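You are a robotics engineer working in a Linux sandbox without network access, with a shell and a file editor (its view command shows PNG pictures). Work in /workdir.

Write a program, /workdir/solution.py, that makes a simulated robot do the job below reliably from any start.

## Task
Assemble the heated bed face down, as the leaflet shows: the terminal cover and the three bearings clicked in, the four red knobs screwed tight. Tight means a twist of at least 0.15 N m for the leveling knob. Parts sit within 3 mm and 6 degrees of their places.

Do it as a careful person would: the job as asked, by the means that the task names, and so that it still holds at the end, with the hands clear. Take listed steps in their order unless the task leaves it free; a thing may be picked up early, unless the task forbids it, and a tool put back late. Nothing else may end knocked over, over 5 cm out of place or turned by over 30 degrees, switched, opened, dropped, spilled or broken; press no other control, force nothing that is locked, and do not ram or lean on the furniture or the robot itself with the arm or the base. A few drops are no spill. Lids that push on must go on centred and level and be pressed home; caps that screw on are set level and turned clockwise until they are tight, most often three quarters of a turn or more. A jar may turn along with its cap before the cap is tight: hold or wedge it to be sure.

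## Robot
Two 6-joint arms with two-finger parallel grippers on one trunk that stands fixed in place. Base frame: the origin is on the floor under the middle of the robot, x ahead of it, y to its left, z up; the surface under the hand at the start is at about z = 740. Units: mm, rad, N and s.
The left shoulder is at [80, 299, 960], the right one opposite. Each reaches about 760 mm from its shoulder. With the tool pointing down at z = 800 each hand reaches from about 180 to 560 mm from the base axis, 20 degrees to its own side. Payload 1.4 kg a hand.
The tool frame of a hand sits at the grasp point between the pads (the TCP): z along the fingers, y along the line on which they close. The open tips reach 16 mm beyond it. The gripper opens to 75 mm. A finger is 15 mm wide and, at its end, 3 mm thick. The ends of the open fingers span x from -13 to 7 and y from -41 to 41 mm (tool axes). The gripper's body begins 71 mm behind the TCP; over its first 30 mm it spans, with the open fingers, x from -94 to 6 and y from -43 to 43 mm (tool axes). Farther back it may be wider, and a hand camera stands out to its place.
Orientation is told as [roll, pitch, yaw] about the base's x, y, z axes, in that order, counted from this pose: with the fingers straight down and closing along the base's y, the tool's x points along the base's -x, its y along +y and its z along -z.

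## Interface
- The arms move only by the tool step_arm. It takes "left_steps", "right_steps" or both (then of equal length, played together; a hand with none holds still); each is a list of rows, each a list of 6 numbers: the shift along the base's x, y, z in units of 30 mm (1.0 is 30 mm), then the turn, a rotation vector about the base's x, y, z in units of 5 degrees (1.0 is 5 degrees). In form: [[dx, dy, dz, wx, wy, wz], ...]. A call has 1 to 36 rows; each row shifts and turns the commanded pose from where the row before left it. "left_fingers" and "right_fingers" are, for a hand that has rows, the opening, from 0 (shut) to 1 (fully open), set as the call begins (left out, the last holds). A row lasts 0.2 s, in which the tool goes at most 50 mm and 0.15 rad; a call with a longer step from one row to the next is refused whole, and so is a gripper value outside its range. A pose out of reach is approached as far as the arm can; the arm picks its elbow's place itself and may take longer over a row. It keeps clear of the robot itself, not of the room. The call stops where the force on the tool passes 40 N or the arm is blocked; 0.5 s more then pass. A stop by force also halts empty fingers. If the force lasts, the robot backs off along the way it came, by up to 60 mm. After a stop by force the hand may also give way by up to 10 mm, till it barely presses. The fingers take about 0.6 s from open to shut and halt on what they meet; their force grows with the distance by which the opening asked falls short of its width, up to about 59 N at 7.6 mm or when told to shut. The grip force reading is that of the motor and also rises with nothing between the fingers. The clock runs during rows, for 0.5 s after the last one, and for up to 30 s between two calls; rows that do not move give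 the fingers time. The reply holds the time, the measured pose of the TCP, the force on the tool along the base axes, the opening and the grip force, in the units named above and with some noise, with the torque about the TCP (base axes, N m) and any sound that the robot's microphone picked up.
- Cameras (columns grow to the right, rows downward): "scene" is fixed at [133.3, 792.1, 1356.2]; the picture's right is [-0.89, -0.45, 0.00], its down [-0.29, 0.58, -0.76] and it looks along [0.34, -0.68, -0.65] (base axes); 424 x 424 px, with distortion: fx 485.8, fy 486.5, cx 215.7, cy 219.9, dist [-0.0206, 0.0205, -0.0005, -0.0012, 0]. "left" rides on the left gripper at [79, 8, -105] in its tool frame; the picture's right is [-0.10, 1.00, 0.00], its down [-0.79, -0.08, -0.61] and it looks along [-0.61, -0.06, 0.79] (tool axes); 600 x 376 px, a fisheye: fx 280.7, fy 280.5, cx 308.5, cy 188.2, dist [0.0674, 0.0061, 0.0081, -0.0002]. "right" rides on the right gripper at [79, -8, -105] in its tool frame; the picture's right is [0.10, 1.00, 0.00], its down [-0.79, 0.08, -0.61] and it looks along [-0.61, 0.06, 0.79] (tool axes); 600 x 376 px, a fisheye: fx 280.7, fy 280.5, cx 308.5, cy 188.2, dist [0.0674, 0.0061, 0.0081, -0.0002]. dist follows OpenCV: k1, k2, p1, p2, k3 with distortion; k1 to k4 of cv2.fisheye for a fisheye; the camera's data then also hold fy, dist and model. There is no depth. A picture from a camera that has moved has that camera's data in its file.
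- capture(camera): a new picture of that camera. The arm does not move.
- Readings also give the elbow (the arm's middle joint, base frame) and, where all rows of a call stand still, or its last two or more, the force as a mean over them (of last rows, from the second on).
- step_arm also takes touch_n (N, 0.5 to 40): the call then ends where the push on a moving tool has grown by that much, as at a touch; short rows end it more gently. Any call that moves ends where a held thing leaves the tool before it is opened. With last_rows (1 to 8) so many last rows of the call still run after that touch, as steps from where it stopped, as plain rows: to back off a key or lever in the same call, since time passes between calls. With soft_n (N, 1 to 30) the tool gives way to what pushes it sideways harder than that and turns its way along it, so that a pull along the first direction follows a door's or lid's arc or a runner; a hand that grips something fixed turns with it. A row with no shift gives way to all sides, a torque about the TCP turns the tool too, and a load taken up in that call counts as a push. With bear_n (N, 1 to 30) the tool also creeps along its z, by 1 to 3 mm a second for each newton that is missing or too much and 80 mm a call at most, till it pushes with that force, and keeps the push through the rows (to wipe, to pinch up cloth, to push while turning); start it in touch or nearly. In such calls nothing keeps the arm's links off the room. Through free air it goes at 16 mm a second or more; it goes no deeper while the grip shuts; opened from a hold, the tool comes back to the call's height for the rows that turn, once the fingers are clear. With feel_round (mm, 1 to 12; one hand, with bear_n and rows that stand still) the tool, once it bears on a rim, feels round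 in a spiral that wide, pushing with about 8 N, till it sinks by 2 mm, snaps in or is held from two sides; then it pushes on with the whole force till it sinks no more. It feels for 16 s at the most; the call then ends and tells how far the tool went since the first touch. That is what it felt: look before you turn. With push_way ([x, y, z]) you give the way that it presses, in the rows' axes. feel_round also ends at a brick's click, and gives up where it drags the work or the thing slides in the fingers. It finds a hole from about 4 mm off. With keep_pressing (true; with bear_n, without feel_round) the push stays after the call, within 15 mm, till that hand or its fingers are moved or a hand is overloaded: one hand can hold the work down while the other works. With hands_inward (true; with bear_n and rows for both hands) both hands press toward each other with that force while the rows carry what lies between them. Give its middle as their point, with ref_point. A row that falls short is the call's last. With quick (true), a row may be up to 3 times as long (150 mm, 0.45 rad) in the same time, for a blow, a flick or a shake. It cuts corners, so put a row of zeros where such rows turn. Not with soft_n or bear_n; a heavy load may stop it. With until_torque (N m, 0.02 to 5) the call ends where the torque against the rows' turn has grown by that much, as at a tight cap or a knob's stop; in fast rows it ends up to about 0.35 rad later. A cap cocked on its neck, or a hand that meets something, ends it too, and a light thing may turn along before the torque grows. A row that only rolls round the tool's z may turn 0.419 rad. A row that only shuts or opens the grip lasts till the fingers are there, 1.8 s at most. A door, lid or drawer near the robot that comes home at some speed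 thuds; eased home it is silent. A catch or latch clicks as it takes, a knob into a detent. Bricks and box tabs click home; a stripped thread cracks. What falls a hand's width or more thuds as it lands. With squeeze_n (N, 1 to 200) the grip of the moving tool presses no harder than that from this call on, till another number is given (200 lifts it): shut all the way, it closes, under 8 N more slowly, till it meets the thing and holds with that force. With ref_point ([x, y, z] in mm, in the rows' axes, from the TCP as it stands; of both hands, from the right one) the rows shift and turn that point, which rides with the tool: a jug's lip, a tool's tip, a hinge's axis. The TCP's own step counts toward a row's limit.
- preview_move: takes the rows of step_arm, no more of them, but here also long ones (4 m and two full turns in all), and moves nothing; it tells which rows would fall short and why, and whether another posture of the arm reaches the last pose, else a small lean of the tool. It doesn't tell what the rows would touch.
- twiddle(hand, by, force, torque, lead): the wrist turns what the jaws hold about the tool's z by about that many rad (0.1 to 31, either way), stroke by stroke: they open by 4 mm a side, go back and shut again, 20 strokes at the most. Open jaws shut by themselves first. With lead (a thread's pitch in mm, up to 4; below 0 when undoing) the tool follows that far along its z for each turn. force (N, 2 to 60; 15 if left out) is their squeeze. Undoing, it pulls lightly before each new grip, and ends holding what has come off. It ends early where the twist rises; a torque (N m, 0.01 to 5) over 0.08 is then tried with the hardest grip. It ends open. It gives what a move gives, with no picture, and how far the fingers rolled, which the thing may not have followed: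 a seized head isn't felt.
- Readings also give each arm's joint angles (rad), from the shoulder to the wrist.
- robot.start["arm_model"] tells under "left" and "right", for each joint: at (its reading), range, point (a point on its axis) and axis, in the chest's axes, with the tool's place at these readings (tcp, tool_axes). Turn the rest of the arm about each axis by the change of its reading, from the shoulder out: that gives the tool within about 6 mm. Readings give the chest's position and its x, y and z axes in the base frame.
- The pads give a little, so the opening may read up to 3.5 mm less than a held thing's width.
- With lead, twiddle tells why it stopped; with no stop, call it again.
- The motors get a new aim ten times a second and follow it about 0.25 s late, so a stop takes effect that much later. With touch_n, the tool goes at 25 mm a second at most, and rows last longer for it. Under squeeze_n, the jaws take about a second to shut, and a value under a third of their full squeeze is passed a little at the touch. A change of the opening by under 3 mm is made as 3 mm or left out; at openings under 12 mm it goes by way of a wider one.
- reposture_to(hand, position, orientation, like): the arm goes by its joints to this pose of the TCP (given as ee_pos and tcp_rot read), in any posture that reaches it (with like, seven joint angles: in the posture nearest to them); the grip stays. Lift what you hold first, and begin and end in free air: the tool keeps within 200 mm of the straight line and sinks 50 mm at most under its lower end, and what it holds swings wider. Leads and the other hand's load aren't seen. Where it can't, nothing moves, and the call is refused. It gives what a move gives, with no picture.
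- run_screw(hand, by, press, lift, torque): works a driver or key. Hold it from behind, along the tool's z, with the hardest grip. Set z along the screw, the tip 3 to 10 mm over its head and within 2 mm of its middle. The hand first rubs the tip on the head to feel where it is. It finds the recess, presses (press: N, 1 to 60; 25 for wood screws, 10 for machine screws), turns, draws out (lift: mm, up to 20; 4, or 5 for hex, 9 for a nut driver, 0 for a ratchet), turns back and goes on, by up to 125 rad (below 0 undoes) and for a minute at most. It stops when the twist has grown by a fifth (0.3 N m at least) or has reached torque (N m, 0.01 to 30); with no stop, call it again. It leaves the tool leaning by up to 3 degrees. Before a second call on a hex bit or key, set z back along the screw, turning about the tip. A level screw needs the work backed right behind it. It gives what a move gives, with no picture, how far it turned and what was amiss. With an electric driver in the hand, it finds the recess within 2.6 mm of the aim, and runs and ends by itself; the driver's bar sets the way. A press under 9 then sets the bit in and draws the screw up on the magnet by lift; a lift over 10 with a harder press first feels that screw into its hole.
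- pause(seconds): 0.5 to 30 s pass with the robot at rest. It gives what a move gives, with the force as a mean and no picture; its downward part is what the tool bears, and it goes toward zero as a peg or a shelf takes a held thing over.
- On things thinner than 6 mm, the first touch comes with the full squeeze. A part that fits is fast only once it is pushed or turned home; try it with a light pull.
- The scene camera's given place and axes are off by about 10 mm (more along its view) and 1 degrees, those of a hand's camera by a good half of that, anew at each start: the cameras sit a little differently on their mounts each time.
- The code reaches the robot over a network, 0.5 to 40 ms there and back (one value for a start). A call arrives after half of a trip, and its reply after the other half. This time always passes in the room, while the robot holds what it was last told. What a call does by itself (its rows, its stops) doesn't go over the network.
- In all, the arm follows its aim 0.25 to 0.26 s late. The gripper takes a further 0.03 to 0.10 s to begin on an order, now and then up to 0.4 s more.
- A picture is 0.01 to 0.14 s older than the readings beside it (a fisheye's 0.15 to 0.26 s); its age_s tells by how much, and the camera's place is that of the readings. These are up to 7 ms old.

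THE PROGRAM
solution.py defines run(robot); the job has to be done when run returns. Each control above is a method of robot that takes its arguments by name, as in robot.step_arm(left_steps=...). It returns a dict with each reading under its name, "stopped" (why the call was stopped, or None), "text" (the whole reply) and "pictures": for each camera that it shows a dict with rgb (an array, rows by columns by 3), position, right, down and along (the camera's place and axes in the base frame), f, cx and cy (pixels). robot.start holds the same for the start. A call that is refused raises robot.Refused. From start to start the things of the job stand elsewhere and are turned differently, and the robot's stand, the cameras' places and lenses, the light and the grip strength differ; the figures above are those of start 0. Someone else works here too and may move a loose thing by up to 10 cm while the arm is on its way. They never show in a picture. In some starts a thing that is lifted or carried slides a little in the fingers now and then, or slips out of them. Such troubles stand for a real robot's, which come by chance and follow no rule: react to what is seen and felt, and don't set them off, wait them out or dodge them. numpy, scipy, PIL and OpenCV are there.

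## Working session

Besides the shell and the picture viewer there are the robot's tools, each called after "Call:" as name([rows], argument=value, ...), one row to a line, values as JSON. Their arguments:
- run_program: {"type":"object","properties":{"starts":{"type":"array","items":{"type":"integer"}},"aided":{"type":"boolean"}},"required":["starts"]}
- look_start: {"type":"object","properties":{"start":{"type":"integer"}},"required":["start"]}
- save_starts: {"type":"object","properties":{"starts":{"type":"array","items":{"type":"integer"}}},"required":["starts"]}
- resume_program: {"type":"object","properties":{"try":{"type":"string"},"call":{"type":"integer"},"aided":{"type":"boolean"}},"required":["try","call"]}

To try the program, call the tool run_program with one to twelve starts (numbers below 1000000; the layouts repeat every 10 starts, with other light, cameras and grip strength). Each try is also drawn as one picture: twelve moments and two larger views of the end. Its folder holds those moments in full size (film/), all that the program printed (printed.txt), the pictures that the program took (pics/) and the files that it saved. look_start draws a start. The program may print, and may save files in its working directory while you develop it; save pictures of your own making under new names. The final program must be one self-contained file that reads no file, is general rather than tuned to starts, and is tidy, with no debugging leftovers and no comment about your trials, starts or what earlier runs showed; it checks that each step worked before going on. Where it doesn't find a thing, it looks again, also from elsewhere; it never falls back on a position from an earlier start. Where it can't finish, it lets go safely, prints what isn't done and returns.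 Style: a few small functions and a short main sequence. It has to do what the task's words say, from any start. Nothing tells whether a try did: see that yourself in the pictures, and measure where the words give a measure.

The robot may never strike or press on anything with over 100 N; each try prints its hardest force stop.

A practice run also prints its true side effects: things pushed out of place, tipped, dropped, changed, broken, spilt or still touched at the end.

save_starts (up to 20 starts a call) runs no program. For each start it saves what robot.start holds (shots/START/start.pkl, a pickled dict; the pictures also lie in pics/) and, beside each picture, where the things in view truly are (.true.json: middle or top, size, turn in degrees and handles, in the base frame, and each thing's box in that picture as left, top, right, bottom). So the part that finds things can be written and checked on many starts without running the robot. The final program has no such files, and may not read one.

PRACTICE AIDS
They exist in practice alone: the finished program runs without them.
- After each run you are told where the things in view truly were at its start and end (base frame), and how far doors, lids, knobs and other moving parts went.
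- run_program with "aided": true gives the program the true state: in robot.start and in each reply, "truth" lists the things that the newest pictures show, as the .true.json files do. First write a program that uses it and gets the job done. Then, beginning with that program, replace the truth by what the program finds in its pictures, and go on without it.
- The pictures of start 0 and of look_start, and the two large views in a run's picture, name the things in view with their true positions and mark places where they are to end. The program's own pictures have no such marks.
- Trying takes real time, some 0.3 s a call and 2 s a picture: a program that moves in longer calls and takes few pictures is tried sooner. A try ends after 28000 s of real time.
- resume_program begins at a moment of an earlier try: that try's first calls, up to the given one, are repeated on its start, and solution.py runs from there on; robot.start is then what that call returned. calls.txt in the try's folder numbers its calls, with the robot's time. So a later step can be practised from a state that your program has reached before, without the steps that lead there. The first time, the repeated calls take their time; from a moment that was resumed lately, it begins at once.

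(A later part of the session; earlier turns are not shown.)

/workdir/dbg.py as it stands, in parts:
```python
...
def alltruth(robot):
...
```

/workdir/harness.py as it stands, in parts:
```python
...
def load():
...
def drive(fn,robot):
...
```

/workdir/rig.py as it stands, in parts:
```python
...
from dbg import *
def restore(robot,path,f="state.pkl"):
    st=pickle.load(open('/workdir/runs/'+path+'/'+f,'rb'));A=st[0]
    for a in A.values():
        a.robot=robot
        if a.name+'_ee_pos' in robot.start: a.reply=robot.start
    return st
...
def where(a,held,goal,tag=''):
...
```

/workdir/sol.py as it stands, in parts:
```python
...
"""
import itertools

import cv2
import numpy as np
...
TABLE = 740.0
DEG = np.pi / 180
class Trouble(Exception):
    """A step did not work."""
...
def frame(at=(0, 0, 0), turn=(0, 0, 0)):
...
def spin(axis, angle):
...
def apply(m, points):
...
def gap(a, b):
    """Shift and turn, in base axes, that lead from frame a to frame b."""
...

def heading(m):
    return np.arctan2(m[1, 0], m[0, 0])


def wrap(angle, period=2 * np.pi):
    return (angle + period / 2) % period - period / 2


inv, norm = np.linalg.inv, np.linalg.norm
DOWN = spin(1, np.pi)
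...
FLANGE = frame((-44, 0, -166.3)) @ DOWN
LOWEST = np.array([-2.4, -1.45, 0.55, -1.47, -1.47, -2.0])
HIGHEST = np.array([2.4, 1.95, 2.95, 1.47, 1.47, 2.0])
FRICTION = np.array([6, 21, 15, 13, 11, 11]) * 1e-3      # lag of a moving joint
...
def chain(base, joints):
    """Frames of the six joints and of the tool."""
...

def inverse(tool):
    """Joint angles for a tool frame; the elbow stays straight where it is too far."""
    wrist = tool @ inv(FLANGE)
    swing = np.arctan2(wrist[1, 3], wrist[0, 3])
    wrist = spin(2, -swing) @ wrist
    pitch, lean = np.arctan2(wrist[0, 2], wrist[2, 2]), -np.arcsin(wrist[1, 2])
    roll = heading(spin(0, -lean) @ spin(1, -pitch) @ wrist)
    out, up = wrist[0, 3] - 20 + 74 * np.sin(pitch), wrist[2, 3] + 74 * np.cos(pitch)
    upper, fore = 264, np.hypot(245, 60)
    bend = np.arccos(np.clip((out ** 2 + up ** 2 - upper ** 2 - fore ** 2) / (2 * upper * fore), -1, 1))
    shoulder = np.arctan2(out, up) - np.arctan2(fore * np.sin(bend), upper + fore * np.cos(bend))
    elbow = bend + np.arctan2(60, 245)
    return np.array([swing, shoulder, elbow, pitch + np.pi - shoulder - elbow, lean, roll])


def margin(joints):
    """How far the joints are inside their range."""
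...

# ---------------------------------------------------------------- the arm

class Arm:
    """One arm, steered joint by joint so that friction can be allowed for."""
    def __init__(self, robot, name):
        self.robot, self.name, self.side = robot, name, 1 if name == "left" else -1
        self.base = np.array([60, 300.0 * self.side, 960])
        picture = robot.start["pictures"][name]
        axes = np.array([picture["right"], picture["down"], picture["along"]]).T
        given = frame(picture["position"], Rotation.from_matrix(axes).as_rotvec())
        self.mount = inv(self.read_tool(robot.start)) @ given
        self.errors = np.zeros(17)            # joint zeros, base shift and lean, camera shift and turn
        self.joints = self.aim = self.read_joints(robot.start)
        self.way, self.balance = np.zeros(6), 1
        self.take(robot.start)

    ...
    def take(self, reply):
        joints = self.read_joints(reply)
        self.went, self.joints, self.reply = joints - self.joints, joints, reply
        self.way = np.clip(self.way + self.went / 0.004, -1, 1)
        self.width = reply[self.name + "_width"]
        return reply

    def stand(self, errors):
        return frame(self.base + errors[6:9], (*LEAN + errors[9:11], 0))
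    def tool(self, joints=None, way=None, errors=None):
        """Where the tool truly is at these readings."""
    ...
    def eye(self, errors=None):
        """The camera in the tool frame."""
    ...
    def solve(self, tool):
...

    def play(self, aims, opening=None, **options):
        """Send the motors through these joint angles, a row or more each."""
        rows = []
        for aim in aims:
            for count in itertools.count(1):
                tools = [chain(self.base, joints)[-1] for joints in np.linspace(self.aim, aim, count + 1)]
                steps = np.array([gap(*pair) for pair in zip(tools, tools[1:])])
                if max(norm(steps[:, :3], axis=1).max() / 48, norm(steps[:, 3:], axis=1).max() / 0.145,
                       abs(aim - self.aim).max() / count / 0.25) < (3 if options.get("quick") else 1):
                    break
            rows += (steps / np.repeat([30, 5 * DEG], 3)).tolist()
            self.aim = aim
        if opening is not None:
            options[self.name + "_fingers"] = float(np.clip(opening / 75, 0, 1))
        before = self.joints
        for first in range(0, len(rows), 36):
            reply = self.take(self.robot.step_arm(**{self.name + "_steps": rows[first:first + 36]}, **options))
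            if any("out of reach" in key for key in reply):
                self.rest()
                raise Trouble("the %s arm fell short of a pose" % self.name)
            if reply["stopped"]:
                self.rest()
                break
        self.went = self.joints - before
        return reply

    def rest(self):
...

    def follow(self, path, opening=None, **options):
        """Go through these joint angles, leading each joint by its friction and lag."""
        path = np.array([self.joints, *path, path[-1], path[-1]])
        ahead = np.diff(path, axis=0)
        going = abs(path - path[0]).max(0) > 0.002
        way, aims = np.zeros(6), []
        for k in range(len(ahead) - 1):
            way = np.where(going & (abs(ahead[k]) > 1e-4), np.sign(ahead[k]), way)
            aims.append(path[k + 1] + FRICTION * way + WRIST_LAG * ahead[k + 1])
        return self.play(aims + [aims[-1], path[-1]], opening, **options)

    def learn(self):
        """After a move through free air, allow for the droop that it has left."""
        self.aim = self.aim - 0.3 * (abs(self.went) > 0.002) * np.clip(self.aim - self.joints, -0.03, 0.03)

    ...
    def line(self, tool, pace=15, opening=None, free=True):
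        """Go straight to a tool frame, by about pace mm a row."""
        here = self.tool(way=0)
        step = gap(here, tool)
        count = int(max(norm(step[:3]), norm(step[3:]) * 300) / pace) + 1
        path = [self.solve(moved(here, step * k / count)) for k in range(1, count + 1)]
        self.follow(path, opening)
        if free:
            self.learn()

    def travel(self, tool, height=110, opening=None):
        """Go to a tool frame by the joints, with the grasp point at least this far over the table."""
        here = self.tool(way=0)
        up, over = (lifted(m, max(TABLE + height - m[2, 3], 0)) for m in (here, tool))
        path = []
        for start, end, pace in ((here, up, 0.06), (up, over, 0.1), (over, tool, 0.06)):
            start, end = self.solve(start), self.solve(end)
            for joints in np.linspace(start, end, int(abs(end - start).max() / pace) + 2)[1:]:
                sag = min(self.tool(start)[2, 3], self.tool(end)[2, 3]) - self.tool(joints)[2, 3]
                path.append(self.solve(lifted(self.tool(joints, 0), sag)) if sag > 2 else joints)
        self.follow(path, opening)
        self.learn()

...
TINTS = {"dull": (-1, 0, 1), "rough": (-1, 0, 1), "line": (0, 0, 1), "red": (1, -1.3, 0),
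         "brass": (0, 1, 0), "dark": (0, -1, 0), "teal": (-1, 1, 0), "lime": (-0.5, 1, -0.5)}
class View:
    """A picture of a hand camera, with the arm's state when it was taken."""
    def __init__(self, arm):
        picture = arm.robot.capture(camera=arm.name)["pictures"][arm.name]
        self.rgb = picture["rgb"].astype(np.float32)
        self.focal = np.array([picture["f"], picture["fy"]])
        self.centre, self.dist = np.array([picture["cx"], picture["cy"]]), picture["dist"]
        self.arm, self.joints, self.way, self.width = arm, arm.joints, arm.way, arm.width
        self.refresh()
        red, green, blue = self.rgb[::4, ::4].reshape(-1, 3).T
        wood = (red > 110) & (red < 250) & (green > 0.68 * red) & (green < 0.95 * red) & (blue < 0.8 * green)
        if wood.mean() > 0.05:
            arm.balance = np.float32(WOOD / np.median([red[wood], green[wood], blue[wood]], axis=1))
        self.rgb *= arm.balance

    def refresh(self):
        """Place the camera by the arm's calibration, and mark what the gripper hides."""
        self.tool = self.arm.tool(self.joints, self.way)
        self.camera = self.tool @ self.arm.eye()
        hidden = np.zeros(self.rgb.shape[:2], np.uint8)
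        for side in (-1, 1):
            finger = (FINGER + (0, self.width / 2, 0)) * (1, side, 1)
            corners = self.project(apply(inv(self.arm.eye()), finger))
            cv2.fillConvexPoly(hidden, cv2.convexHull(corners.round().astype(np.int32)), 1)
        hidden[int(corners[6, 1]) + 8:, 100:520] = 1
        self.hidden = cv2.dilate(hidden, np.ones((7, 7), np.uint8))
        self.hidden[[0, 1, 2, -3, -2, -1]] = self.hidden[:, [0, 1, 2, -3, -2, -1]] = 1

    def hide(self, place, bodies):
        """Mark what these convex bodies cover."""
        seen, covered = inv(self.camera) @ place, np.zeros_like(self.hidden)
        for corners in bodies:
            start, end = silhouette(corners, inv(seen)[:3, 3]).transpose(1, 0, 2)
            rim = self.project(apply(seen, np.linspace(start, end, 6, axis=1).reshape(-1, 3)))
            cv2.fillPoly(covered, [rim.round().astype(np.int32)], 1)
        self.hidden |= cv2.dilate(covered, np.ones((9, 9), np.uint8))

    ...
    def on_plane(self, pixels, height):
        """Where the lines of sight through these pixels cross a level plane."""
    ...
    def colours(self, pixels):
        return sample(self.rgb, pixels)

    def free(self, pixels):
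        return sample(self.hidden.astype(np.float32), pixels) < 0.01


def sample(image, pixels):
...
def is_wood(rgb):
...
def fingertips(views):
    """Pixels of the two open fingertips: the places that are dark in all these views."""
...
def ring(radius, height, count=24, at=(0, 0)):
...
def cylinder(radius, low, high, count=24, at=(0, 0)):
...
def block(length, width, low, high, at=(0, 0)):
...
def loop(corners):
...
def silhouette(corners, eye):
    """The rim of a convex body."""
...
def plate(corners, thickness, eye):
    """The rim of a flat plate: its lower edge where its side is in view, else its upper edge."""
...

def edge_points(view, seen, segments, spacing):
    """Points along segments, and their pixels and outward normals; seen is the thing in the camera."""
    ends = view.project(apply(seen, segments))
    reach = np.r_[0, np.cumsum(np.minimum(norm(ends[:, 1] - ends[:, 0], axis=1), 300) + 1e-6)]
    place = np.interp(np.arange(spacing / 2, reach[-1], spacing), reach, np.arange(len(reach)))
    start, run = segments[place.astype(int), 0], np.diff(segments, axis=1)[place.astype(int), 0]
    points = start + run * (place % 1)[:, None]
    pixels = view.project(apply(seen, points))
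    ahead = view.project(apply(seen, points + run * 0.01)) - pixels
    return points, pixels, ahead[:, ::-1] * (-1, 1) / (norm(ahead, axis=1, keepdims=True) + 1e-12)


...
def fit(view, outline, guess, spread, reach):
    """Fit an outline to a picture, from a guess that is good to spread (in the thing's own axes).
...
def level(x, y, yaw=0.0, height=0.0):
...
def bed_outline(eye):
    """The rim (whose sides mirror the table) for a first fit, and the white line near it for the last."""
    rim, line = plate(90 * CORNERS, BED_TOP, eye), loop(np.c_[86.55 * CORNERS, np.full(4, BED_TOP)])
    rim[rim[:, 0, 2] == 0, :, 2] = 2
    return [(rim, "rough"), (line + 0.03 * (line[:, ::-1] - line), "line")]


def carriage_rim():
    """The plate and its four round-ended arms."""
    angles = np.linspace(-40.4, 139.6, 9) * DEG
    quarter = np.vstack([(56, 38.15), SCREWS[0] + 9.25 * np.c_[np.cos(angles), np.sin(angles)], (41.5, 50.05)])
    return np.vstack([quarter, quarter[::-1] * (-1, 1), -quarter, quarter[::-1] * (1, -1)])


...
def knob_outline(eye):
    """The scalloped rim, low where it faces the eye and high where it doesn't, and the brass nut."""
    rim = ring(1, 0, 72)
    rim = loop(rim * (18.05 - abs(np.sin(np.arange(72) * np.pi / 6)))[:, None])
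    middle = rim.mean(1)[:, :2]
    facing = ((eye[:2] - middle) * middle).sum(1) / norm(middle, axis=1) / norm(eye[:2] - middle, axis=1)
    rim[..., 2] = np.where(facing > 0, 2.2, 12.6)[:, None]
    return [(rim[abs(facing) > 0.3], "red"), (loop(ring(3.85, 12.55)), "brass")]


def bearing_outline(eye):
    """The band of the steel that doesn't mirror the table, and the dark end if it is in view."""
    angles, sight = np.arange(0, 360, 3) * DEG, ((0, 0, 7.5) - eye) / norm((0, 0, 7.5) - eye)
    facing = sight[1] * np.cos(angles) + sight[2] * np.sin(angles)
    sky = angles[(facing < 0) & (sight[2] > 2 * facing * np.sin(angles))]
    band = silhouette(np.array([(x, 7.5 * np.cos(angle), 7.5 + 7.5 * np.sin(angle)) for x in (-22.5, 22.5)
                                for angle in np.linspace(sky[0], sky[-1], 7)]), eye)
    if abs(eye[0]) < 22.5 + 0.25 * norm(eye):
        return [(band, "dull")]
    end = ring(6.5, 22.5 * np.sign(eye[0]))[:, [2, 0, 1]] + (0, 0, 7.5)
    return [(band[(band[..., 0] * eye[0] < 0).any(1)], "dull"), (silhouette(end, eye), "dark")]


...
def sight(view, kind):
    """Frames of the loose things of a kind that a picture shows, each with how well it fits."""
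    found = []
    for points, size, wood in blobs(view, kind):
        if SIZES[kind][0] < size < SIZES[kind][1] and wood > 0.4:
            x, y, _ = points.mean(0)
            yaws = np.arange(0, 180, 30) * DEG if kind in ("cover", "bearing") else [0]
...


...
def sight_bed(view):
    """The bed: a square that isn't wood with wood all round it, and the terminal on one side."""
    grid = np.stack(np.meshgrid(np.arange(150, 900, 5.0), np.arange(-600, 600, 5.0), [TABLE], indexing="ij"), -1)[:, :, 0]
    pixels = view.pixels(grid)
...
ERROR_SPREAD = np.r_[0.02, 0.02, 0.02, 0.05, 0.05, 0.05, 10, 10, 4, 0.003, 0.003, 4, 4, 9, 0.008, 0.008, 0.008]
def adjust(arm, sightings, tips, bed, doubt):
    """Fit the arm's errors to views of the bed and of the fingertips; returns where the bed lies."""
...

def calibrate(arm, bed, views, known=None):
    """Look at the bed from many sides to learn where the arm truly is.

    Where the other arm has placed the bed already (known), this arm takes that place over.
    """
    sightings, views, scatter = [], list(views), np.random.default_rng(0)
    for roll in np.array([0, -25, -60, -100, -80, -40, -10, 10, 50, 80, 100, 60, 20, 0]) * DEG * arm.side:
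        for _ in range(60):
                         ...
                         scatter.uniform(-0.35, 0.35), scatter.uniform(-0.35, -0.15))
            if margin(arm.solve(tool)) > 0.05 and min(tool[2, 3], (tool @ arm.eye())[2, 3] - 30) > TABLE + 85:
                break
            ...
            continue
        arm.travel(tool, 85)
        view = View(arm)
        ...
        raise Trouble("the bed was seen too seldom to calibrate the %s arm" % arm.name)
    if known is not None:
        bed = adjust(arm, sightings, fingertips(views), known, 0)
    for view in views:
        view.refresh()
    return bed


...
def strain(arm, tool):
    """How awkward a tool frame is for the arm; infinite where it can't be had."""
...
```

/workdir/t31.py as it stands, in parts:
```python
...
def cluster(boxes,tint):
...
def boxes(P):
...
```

```bash
cd /workdir; mkdir -p old; cp p[0-9]_*.py rig.py old/; python3 - <<'E'
import re
s=open('p1_base.py').read()
a=s.index('def inverse(tool):');b=s.index('# ---------------------------------------------------------------- the arm')
s=s[:a]+'''def inverse(tools):
    """Joint angles for tool frames; the elbow stays straight where it is too far."""
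    x, y, above, _ = np.moveaxis(tools @ inv(FLANGE), (-2, -1), (0, 1))
    swing = np.arctan2(y[3], x[3])
    ahead, aside = x * np.cos(swing) + y * np.sin(swing), y * np.cos(swing) - x * np.sin(swing)
    pitch, lean, roll = np.arctan2(ahead[2], above[2]), -np.arcsin(aside[2]), np.arctan2(aside[0], aside[1])
    out, up = ahead[3] - 20 + 74 * np.sin(pitch), above[3] + 74 * np.cos(pitch)
    upper, fore = 264, np.hypot(245, 60)
    bend = np.arccos(np.clip((out ** 2 + up ** 2 - upper ** 2 - fore ** 2) / (2 * upper * fore), -1, 1))
    shoulder = np.arctan2(out, up) - np.arctan2(fore * np.sin(bend), upper + fore * np.cos(bend))
    elbow = bend + np.arctan2(60, 245)
    return np.stack([swing, shoulder, elbow, pitch + np.pi - shoulder - elbow, lean, roll], -1)


'''+s[b:]
s=s.replace('''        self.way, self.balance = np.zeros(6), 1
''','''        self.way, self.balance, self.snaps = np.zeros(6), np.float32(1), 0
''')
s=s.replace('''        self.width = reply[self.name + "_width"]
        return reply
''','''        self.width = reply[self.name + "_width"]
        self.snaps += "snap" in str(reply.get("heard"))
        return reply
''')
s=s.replace('''    def play(self, aims, opening=None, **options):
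        """Send the motors through these joint angles, a row or more each."""
''','''    def strain(self, tools):
        """How awkward tool frames are for the arm; infinite out of reach or too near the trunk."""
        joints, ahead = self.solve(tools), tools[..., 0, :] @ np.array([(40, 0, -166, 1), (-44, 0, -70, 1)]).T
        within = ((joints > LOWEST) & (joints < HIGHEST)).all(-1) & (ahead > (205, 255)).all(-1)
        elbow, lean, roll = np.maximum(1.2 - joints[..., 2], 0), joints[..., 4], joints[..., 5]
        return np.where(within, (elbow / 0.35) ** 2 + (lean / 0.7) ** 2 + (roll / 1.6) ** 4, np.inf)

    def azimuth(self, point):
        return np.arctan2(point[1] - self.base[1], point[0] - self.base[0])

    def play(self, aims, opening=None, **options):
        """Send the motors through these joint angles, a row or more each; returns why they stopped, if they did."""
''')
s=s.replace("< (3 if options.get(\"quick\") else 1):","< 1:")
s=s.replace('''        self.went = self.joints - before
        return reply
''','''        self.went = self.joints - before
        return reply["stopped"]
''')
s=s.replace('''    def follow(self, path, opening=None, **options):
        """Go through these joint angles, leading each joint by its friction and lag."""
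''','''    def grip(self, opening):
        """Set the fingers and wait till they are there."""
        self.play([self.aim] * 5, opening)

    def relax(self):
        """Stop pressing."""
        self.play(np.linspace(self.aim, self.joints, 4)[1:])

    def follow(self, path, opening=None, **options):
        """Go through these joint angles, leading each joint by its friction and lag."""
''')
s=s.replace('''        self.follow(path, opening)
        if free:
            self.learn()
''','''        stopped = self.follow(path, opening)
        if free:
            self.learn(stopped)
''')
s=s.replace('''        self.follow(path, opening)
        self.learn()
''','''        self.learn(self.follow(path, opening))
''')
s=s.replace('''    def learn(self):
        """After a move through free air, allow for the droop that it has left."""
''','''    def learn(self, stopped):
        """After a move through free air, allow for the droop that it has left."""
        if stopped:
            raise Trouble(stopped)
''')
s=s.replace("def travel(self, tool, height=110, opening=None):","def travel(self, tool, opening=None, height=85):")
s=s.replace('''LOWEST = np.array([-2.4, -1.45, 0.55, -1.47, -1.47, -2.0])
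HIGHEST = np.array([2.4, 1.95, 2.95, 1.47, 1.47, 2.0])''','''LOWEST = np.array([-2.3, -1.4, 0.56, -1.41, -1.41, -1.94])
HIGHEST = np.array([2.3, 1.9, 2.9, 1.41, 1.41, 1.94])''')
s=s.replace('''def heading(m):''','''def level(x, y, yaw=0.0):
    """A frame on the table."""
    return frame((x, y, TABLE), (0, 0, yaw))


def heading(m):''')
s=s.replace('''def wrap(angle, period=2 * np.pi):
    return (angle + period / 2) % period - period / 2
''','''def upright(m):
    """The frame on the table below this one."""
    return level(*m[:2, 3], heading(m))
''')
s=s.replace("import itertools\n","import itertools\nfrom collections import namedtuple\n")
open('p1_base.py','w').write(s)

s=open('p2_vision.py').read()
s=s.replace('''        self.rgb = picture["rgb"].astype(np.float32)
''','''        self.raw = np.ascontiguousarray(picture["rgb"], np.uint8)
''')
s=s.replace('''self.rgb[::4, ::4].reshape(-1, 3).T''','''self.raw[::4, ::4].reshape(-1, 3).T.astype(float)''')
s=s.replace('''        self.rgb *= arm.balance
''','''        self.balance = arm.balance

    @property
    def rgb(self):
        return self.raw * self.balance
''')
s=s.replace("np.zeros(self.rgb.shape[:2], np.uint8)","np.zeros(self.raw.shape[:2], np.uint8)")
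s=s.replace("astype(np.int32)), 1)\n        hidden[int(corners[6, 1]) + 8:, 100:520] = 1","astype(np.int32)), 255)\n        hidden[int(corners[6, 1]) + 8:, 100:520] = 255")
s=s.replace("self.hidden[:, [0, 1, 2, -3, -2, -1]] = 1","self.hidden[:, [0, 1, 2, -3, -2, -1]] = 255")
s=s.replace("[rim.round().astype(np.int32)], 1)","[rim.round().astype(np.int32)], 255)")
s=s.replace("return sample(self.rgb, pixels)","return sample(self.raw, pixels) * self.balance")
s=s.replace("return sample(self.hidden.astype(np.float32), pixels) < 0.01","return sample(self.hidden, pixels) == 0")
s=s.replace('''def edge_points(''','''def cluster(boxes, eye):
    """The rim of a body made of upright boxes."""
    rims = np.vstack([silhouette(box, eye) for box in boxes])
    cuts = np.linspace(rims[:, 0], rims[:, 1], 5, axis=1)
    pieces = np.stack([cuts[:, :-1], cuts[:, 1:]], 2).reshape(-1, 2, 3)
    outward = np.cross(pieces.mean(1) - eye, pieces[:, 1] - pieces[:, 0])
    rays = (pieces.mean(1) - eye + 0.6 * outward / norm(outward, axis=1, keepdims=True))[:, None]
    low, high = (np.min(boxes, 1) - eye) / rays, (np.max(boxes, 1) - eye) / rays
    return pieces[(np.minimum(low, high).max(2) > np.maximum(low, high).min(2)).all(1)]


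def edge_points(''')
open('p2_vision.py','w').write(s)
E
cat > p3_things.py <<'E'
# ---------------------------------------------------------------- the things
# Each thing's frame lies in the middle of its underside, as it stands on the table.

CORNERS = np.array([(1, 1), (-1, 1), (-1, -1), (1, -1)], float)
SCREWS, TERMINAL, HOLDERS = 75.33 * CORNERS, (0, 75), [(-28.2, 36.1), (28.2, 36.1), (0, -36.1)]
BED_TOP, PLATE_TOP = 4.0, 3.0
LIME = [block(34, 13.7, PLATE_TOP, 24.8)] + [box for at in np.array(HOLDERS) for box in (
    [block(53.1, 23, PLATE_TOP, 5, at)] + [block(3, 23, PLATE_TOP, 9, at + (x, 0)) for x in (-25.05, 25.05)]
    + [block(8.2, 3.4, PLATE_TOP, 15.8, at + corner * (19, 9.8)) for corner in CORNERS])]
SHAPES = {
    "cover": [block(31.6, 21.6, 0, 13.45)], "spacer": [cylinder(7.96, 0.3, 17.65)], "knob": [cylinder(18, 2.2, 12.6)],
    "bearing": [cylinder(7.5, -22.5, 22.5)[:, [2, 0, 1]] + (0, 0, 7.5)],
    "carriage": [block(112, 100, 0, PLATE_TOP), block(104, 94, 0, 16), LIME[0]] + [
        np.vstack([cylinder(9.25, 0, PLATE_TOP, 12, screw * share) for share in (0.55, 1)]) for screw in SCREWS],
    "bed": [block(180, 180, 0, BED_TOP), block(24, 14, 0, 14, TERMINAL)] + [cylinder(2, 0, 46, 8, at) for at in SCREWS]}


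def bed_outline(eye):
    """The rim (whose sides mirror the table) for a first fit, and the white line near it for the last."""
    rim, line = plate(90 * CORNERS, BED_TOP, eye), loop(np.c_[86.55 * CORNERS, np.full(4, BED_TOP)])
    rim[rim[:, 0, 2] == 0, :, 2] = 2
    return [(rim, "rough"), (line + 0.03 * (line[:, ::-1] - line), "line")]


def plate_outline(eye):
    """The carriage's plate with its four round-ended arms."""
    angles = np.linspace(-40.4, 139.6, 9) * DEG
    quarter = np.vstack([(56, 38.15), SCREWS[0] + 9.25 * np.c_[np.cos(angles), np.sin(angles)], (41.5, 50.05)])
    rim = np.vstack([quarter, quarter[::-1] * (-1, 1), -quarter, quarter[::-1] * (1, -1)])
    return [(plate(rim, PLATE_TOP, eye), "dull")]


def knob_outline(eye):
    """The scalloped rim, low where it faces the eye and high where it doesn't, and the brass nut."""
    rim = loop(ring(1, 0, 72) * (18.05 - abs(np.sin(np.arange(72) * np.pi / 6)))[:, None])
    middle = rim.mean(1)[:, :2]
    facing = ((eye[:2] - middle) * middle).sum(1) / norm(middle, axis=1) / norm(eye[:2] - middle, axis=1)
    rim[..., 2] = np.where(facing > 0, 2.2, 12.6)[:, None]
    return [(rim[abs(facing) > 0.3], "red"), (loop(ring(3.85, 12.55)), "brass")]


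def bearing_outline(eye):
    """The band of the steel that doesn't mirror the table, and the dark end if it is in view."""
    angles, sight = np.arange(0, 360, 3) * DEG, ((0, 0, 7.5) - eye) / norm((0, 0, 7.5) - eye)
    facing = sight[1] * np.cos(angles) + sight[2] * np.sin(angles)
    sky = angles[(facing < 0) & (sight[2] > 2 * facing * np.sin(angles))]
    band = silhouette(np.array([(x, 7.5 * np.cos(angle), 7.5 + 7.5 * np.sin(angle)) for x in (-22.5, 22.5)
                                for angle in np.linspace(sky[0], sky[-1], 7)]), eye)
    if abs(eye[0]) < 22.5 + 0.25 * norm(eye):
        return [(band, "dull")]
    end = ring(6.5, 22.5 * np.sign(eye[0]))[:, [2, 0, 1]] + (0, 0, 7.5)
    return [(band[(band[..., 0] * eye[0] < 0).any(1)], "dull"), (silhouette(end, eye), "dark")]


OUTLINES = {"cover": lambda eye: [(silhouette(SHAPES["cover"][0], eye), "teal")],
            "spacer": lambda eye: [(silhouette(SHAPES["spacer"][0], eye), "red")],
            "carriage": lambda eye: [(cluster(LIME, eye), "lime")],
            "knob": knob_outline, "bearing": bearing_outline, "bed": bed_outline}


# ---------------------------------------------------------------- finding them

ON_TABLE = (15, 15, 1, 0.005, 0.005, 0.3)
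PATCH_SIZES = {"cover": (17, 36), "spacer": (11, 27), "knob": (20, 45), "bearing": (13, 34)}


def best_fit(view, outline, guess, yaws, spread, reach):
    return max((fit(view, outline, guess @ spin(2, yaw * DEG), spread, reach) for yaw in yaws), key=lambda f: f[1])


def colour_mask(rgb, kind):
    red, green, blue = np.moveaxis(rgb, -1, 0)
    reddish = red - 1.6 * green > 12
    return {"knob": reddish & (green < 0.29 * red), "spacer": reddish & (green >= 0.29 * red),
            "cover": (green - red > 25) & (blue > 0.72 * green),
            "carriage": (green > red + 10) & (red > 0.55 * green) & (blue < 0.5 * green),
            "bearing": (red - blue < 0.25 * red) & (abs(green - red) < 25)}[kind]


def patches(view, kind):
    """Patches of the kind's colour: their points just over the table, their size, and the share of wood round them."""
    rgb = view.rgb
    mask = (colour_mask(rgb, kind) & (view.hidden == 0)).astype(np.uint8)
    mask = cv2.morphologyEx(cv2.morphologyEx(mask, cv2.MORPH_CLOSE, np.ones((3, 3))), cv2.MORPH_OPEN, np.ones((2, 2)))
    count, labels, stats, _ = cv2.connectedComponentsWithStats(mask)
    wood, found = is_wood(rgb), []
    for label in range(1, count):
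        if 15 < stats[label, cv2.CC_STAT_AREA] < 9000:
            patch = (labels == label).astype(np.uint8)
            around = cv2.dilate(patch, np.ones((11, 11))) > cv2.dilate(patch, np.ones((5, 5)))
            points = view.on_plane(np.argwhere(patch)[:, ::-1], TABLE + 8)
            distance = norm(points.mean(0) - view.camera[:3, 3])
            if distance < 750 and (view.hidden[around] > 0).mean() < 0.15:
                found.append((points, np.sqrt(len(points)) * distance / view.focal[0], wood[around].mean()))
    return found


def sight(view, kind):
    """Frames of the loose things of a kind that a picture shows, each with how well it fits."""
    if kind == "carriage":
        return sight_carriage(view)
    found = []
    for points, size, wood in patches(view, kind):
        if PATCH_SIZES[kind][0] < size < PATCH_SIZES[kind][1] and wood > 0.4:
            yaws = {"spacer": [0], "knob": [0, 15]}.get(kind, range(0, 180, 30))
            reach = np.clip(1200 / norm(points.mean(0) - view.camera[:3, 3]), 3, 8)
            found.append(best_fit(view, OUTLINES[kind], level(*points.mean(0)[:2]), yaws, ON_TABLE, reach))
    return [(place, share) for place, share in found if share > 0.6]


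def sight_carriage(view):
    """The carriage, from the outline of its plate round the lime holders."""
    lime = [points for points, size, _ in patches(view, "carriage") if size > 10]
    found = []
    for points in sorted(lime, key=len)[-2:]:
        near = np.vstack([other for other in lime if norm(other.mean(0) - points.mean(0)) < 90])
        guess = level(*(near.min(0) + near.max(0))[:2] / 2)
        place, share = best_fit(view, plate_outline, guess, range(0, 90, 15), ON_TABLE, 14)
        if share > 0.4:
            found.append(best_fit(view, OUTLINES["carriage"], place, range(0, 360, 90), (2, 2, 1, 0.005, 0.005, 0.03), 3))
    return [(place, share) for place, share in found if share > 0.55]


def sight_bed(view):
    """The bed: a square that isn't wood with wood all round it, and the terminal on one side."""
    pixels = view.pixels(GRID)
    free = view.free(pixels).astype(np.float32)
    wood = is_wood(view.colours(pixels)) * free
    best = (0, None)
    for yaw in np.arange(0, 90, 10) * DEG:
        spots = np.stack(np.meshgrid(*[np.arange(-42, 43) * CELL] * 2, indexing="ij"), -1) @ spin(2, yaw)[:2, :2]
        inside, border = (np.float32(part / part.sum()) for part in
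                          (abs(spots).max(-1) < 85, abs(abs(spots).max(-1) - 107) < 12))
        score = cv2.filter2D(free - wood, -1, inside) + cv2.filter2D(wood, -1, border)
        x, y, _ = GRID[np.unravel_index(score.argmax(), score.shape)]
        best = max(best, (score.max(), level(x, y, yaw)), key=lambda pair: pair[0])
    if best[0] < 1.35:
        return []
    place, share = fit(view, bed_outline, best[1], (20, 20, 20, 0.06, 0.06, 0.15), 12)
    turned = [place @ spin(2, k * np.pi / 2) for k in range(4)]
    green = [(view.colours(view.pixels(apply(m, block(12, 6, 10, 10, TERMINAL)))) @ TINTS["teal"]).mean() for m in turned]
    return [(turned[np.argmax(green)], share)] if share > 0.5 and max(green) > 20 else []


def survey(arm, shift=0):
    """Pictures of the arm's half of the table; a shift gives other points of view."""
    views = []
    for swing, tilt, out in ((22, 0, 280), (20, 10, 430), (-10, 14, 470), (-36, 14, 470), (-42, 0, 300), (-10, 0, 270)):
        above = frame(arm.base * (1, 1, 0)) @ spin(2, (swing + 6 * shift) * DEG * arm.side)
        arm.travel(above @ frame((out, 0, TABLE + 200 - 25 * shift)) @ spin(1, -tilt * DEG) @ DOWN, 75)
        views.append(View(arm))
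    return views


def gather(views, kind):
    """Where these pictures show things of a kind, the surest first."""
    seen = [(place, share / norm(place[:3, 3] - view.camera[:3, 3])) for view in views for place, share in sight(view, kind)]
    things = []
    for place, weight in sorted(seen, key=lambda pair: -pair[1]):
        same = [thing for thing in things if norm(thing[0][:2, 3] - place[:2, 3]) < 18]
        if same:
            same[0][1] += weight
        else:
            things.append([place, weight])
    return [upright(place) for place, _ in sorted(things, key=lambda thing: -thing[1])]


# ---------------------------------------------------------------- maps of the table

CELL = 4.0
GRID = np.stack(np.meshgrid(np.arange(100, 900, CELL), np.arange(-700, 700, CELL), [TABLE], indexing="ij"), -1)[:, :, 0]


def cells(points):
    """Rows and columns of the map under these points."""
    spots = np.clip(np.round((points[..., :2] - GRID[0, 0, :2]) / CELL), 0, np.array(GRID.shape[:2]) - 1).astype(int)
    return spots[..., 0], spots[..., 1]


def spanned(points):
    """The cells within the hull of these points."""
    hull = cv2.convexHull(np.stack(cells(points)[::-1], -1).astype(np.int32))
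    return cv2.fillConvexPoly(np.zeros(GRID.shape[:2], np.uint8), hull, 1) > 0


def distance_from(mask):
    return cv2.distanceTransform((~mask).astype(np.uint8), cv2.DIST_L2, 5) * CELL


def corners_of(kind, place):
    return apply(place, np.vstack(SHAPES[kind]))


def relief(things):
    """How high these things stand over each cell."""
    heights = np.zeros(GRID.shape[:2])
    for kind, place in things:
        for body in SHAPES[kind]:
            heights = np.maximum(heights, spanned(apply(place, body)) * (apply(place, body)[:, 2].max() - TABLE))
    return heights


def bare_wood(view):
    """The cells that a picture shows to be bare."""
    pixels = view.pixels(GRID)
    return view.free(pixels) & is_wood(view.colours(pixels)) & (norm(GRID - view.camera[:3, 3], axis=-1) < 700)
E
python3 - <<'E'
s=open('/workdir/p4_calib.py').read()
s=s.replace("if margin(arm.solve(tool)) > 0.05 and min(","if np.isfinite(arm.strain(tool)) and min(").replace("arm.travel(tool, 85)","arm.travel(tool)")
s=s.replace('''def calibrate(arm, bed, views, known=None):
    """Look at the bed from many sides to learn where the arm truly is.

    Where the other arm has placed the bed already (known), this arm takes that place over.
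    """
    sightings, views, scatter = [], list(views), np.random.default_rng(0)
''','''def find_bed(arm, known):
    """Look round till the bed is in view; returns about where it lies, and the pictures."""
    for shift in range(3):
        views = survey(arm, shift)
        beds = [found for view in views for found in sight_bed(view)]
        if beds or known is not None:
            return upright(max(beds, key=lambda found: found[1])[0]) if beds else known, views
    raise Trouble("the bed was not found")


def calibrate(arm, known):
    """Look at the bed from many sides to learn where the arm truly is; returns where the bed lies.

    Where the other arm has placed the bed already (known), this arm takes that place over.
    """
    (bed, views), sightings, scatter = find_bed(arm, known), [], np.random.default_rng(0)
''')
s=s.replace('''    if known is not None:
        bed = adjust(arm, sightings, fingertips(views), known, 0)
    for view in views:
        view.refresh()
    return bed
''','''    return bed if known is None else adjust(arm, sightings, fingertips(views), known, 0)
''')
open('/workdir/p4_calib.py','w').write(s)
E
mv p5_hands.py old/p5_hands_.py
cat > solution.py <<'E'
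import sys
sys.path.insert(0,'/workdir')
import harness,pickle,time
S=harness.load()
from sol import *
from dbg import *
def main(robot):
    A=[Arm(robot,n) for n in('left','right')]
    park=lambda a:a.travel(frame((270,a.side*420,930))@DOWN,75)
    for a in A: park(a)
    known=None;adj=S.adjust;last={};V=[];t0=time.time()
    def spy(arm,s,*k): last['s']=s;return adj(arm,s,*k)
    S.adjust=spy
    for a in A:
        known=calibrate(a,known)
        R=np.array([gap(known,a.tool(v.joints,v.way)@a.eye()@s) for v,s in last['s']]);print(len(R),(np.sqrt((R**2).mean(0))*np.repeat([1,1000],3)).round(2),(a.errors/ERROR_SPREAD).round(1))
        park(a);last.clear()
    print('calls',len(robot.log)-1,time.time()-t0)
    pickle.dump((A,known),open('state0.pkl','wb'))
    for a in A: V+=survey(a);park(a)
    pickle.dump((A,known,V,alltruth(robot),robot.start['truth']),open('state.pkl','wb'));print('calls',len(robot.log)-1,time.time()-t0);print('\n\n\n')
def run(robot): harness.drive(main,robot)
E
python3 -c "
import harness;S=harness.load()
from sol import *
q=np.array([.3,.8,1.2,.5,.3,-1.]);print(inverse(chain((0,0,0),q)[-1]),inverse(np.array([chain((0,0,0),q)[-1]]*2)))"; free -m
```

```text
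[ 0.3  0.8  1.2  0.5  0.3 -1. ] [[ 0.3  0.8  1.2  0.5  0.3 -1. ]
 [ 0.3  0.8  1.2  0.5  0.3 -1. ]]
               total        used        free      shared  buff/cache   available
Mem:            3984         380        3523          13         307        3604
Swap:              0           0           0
```

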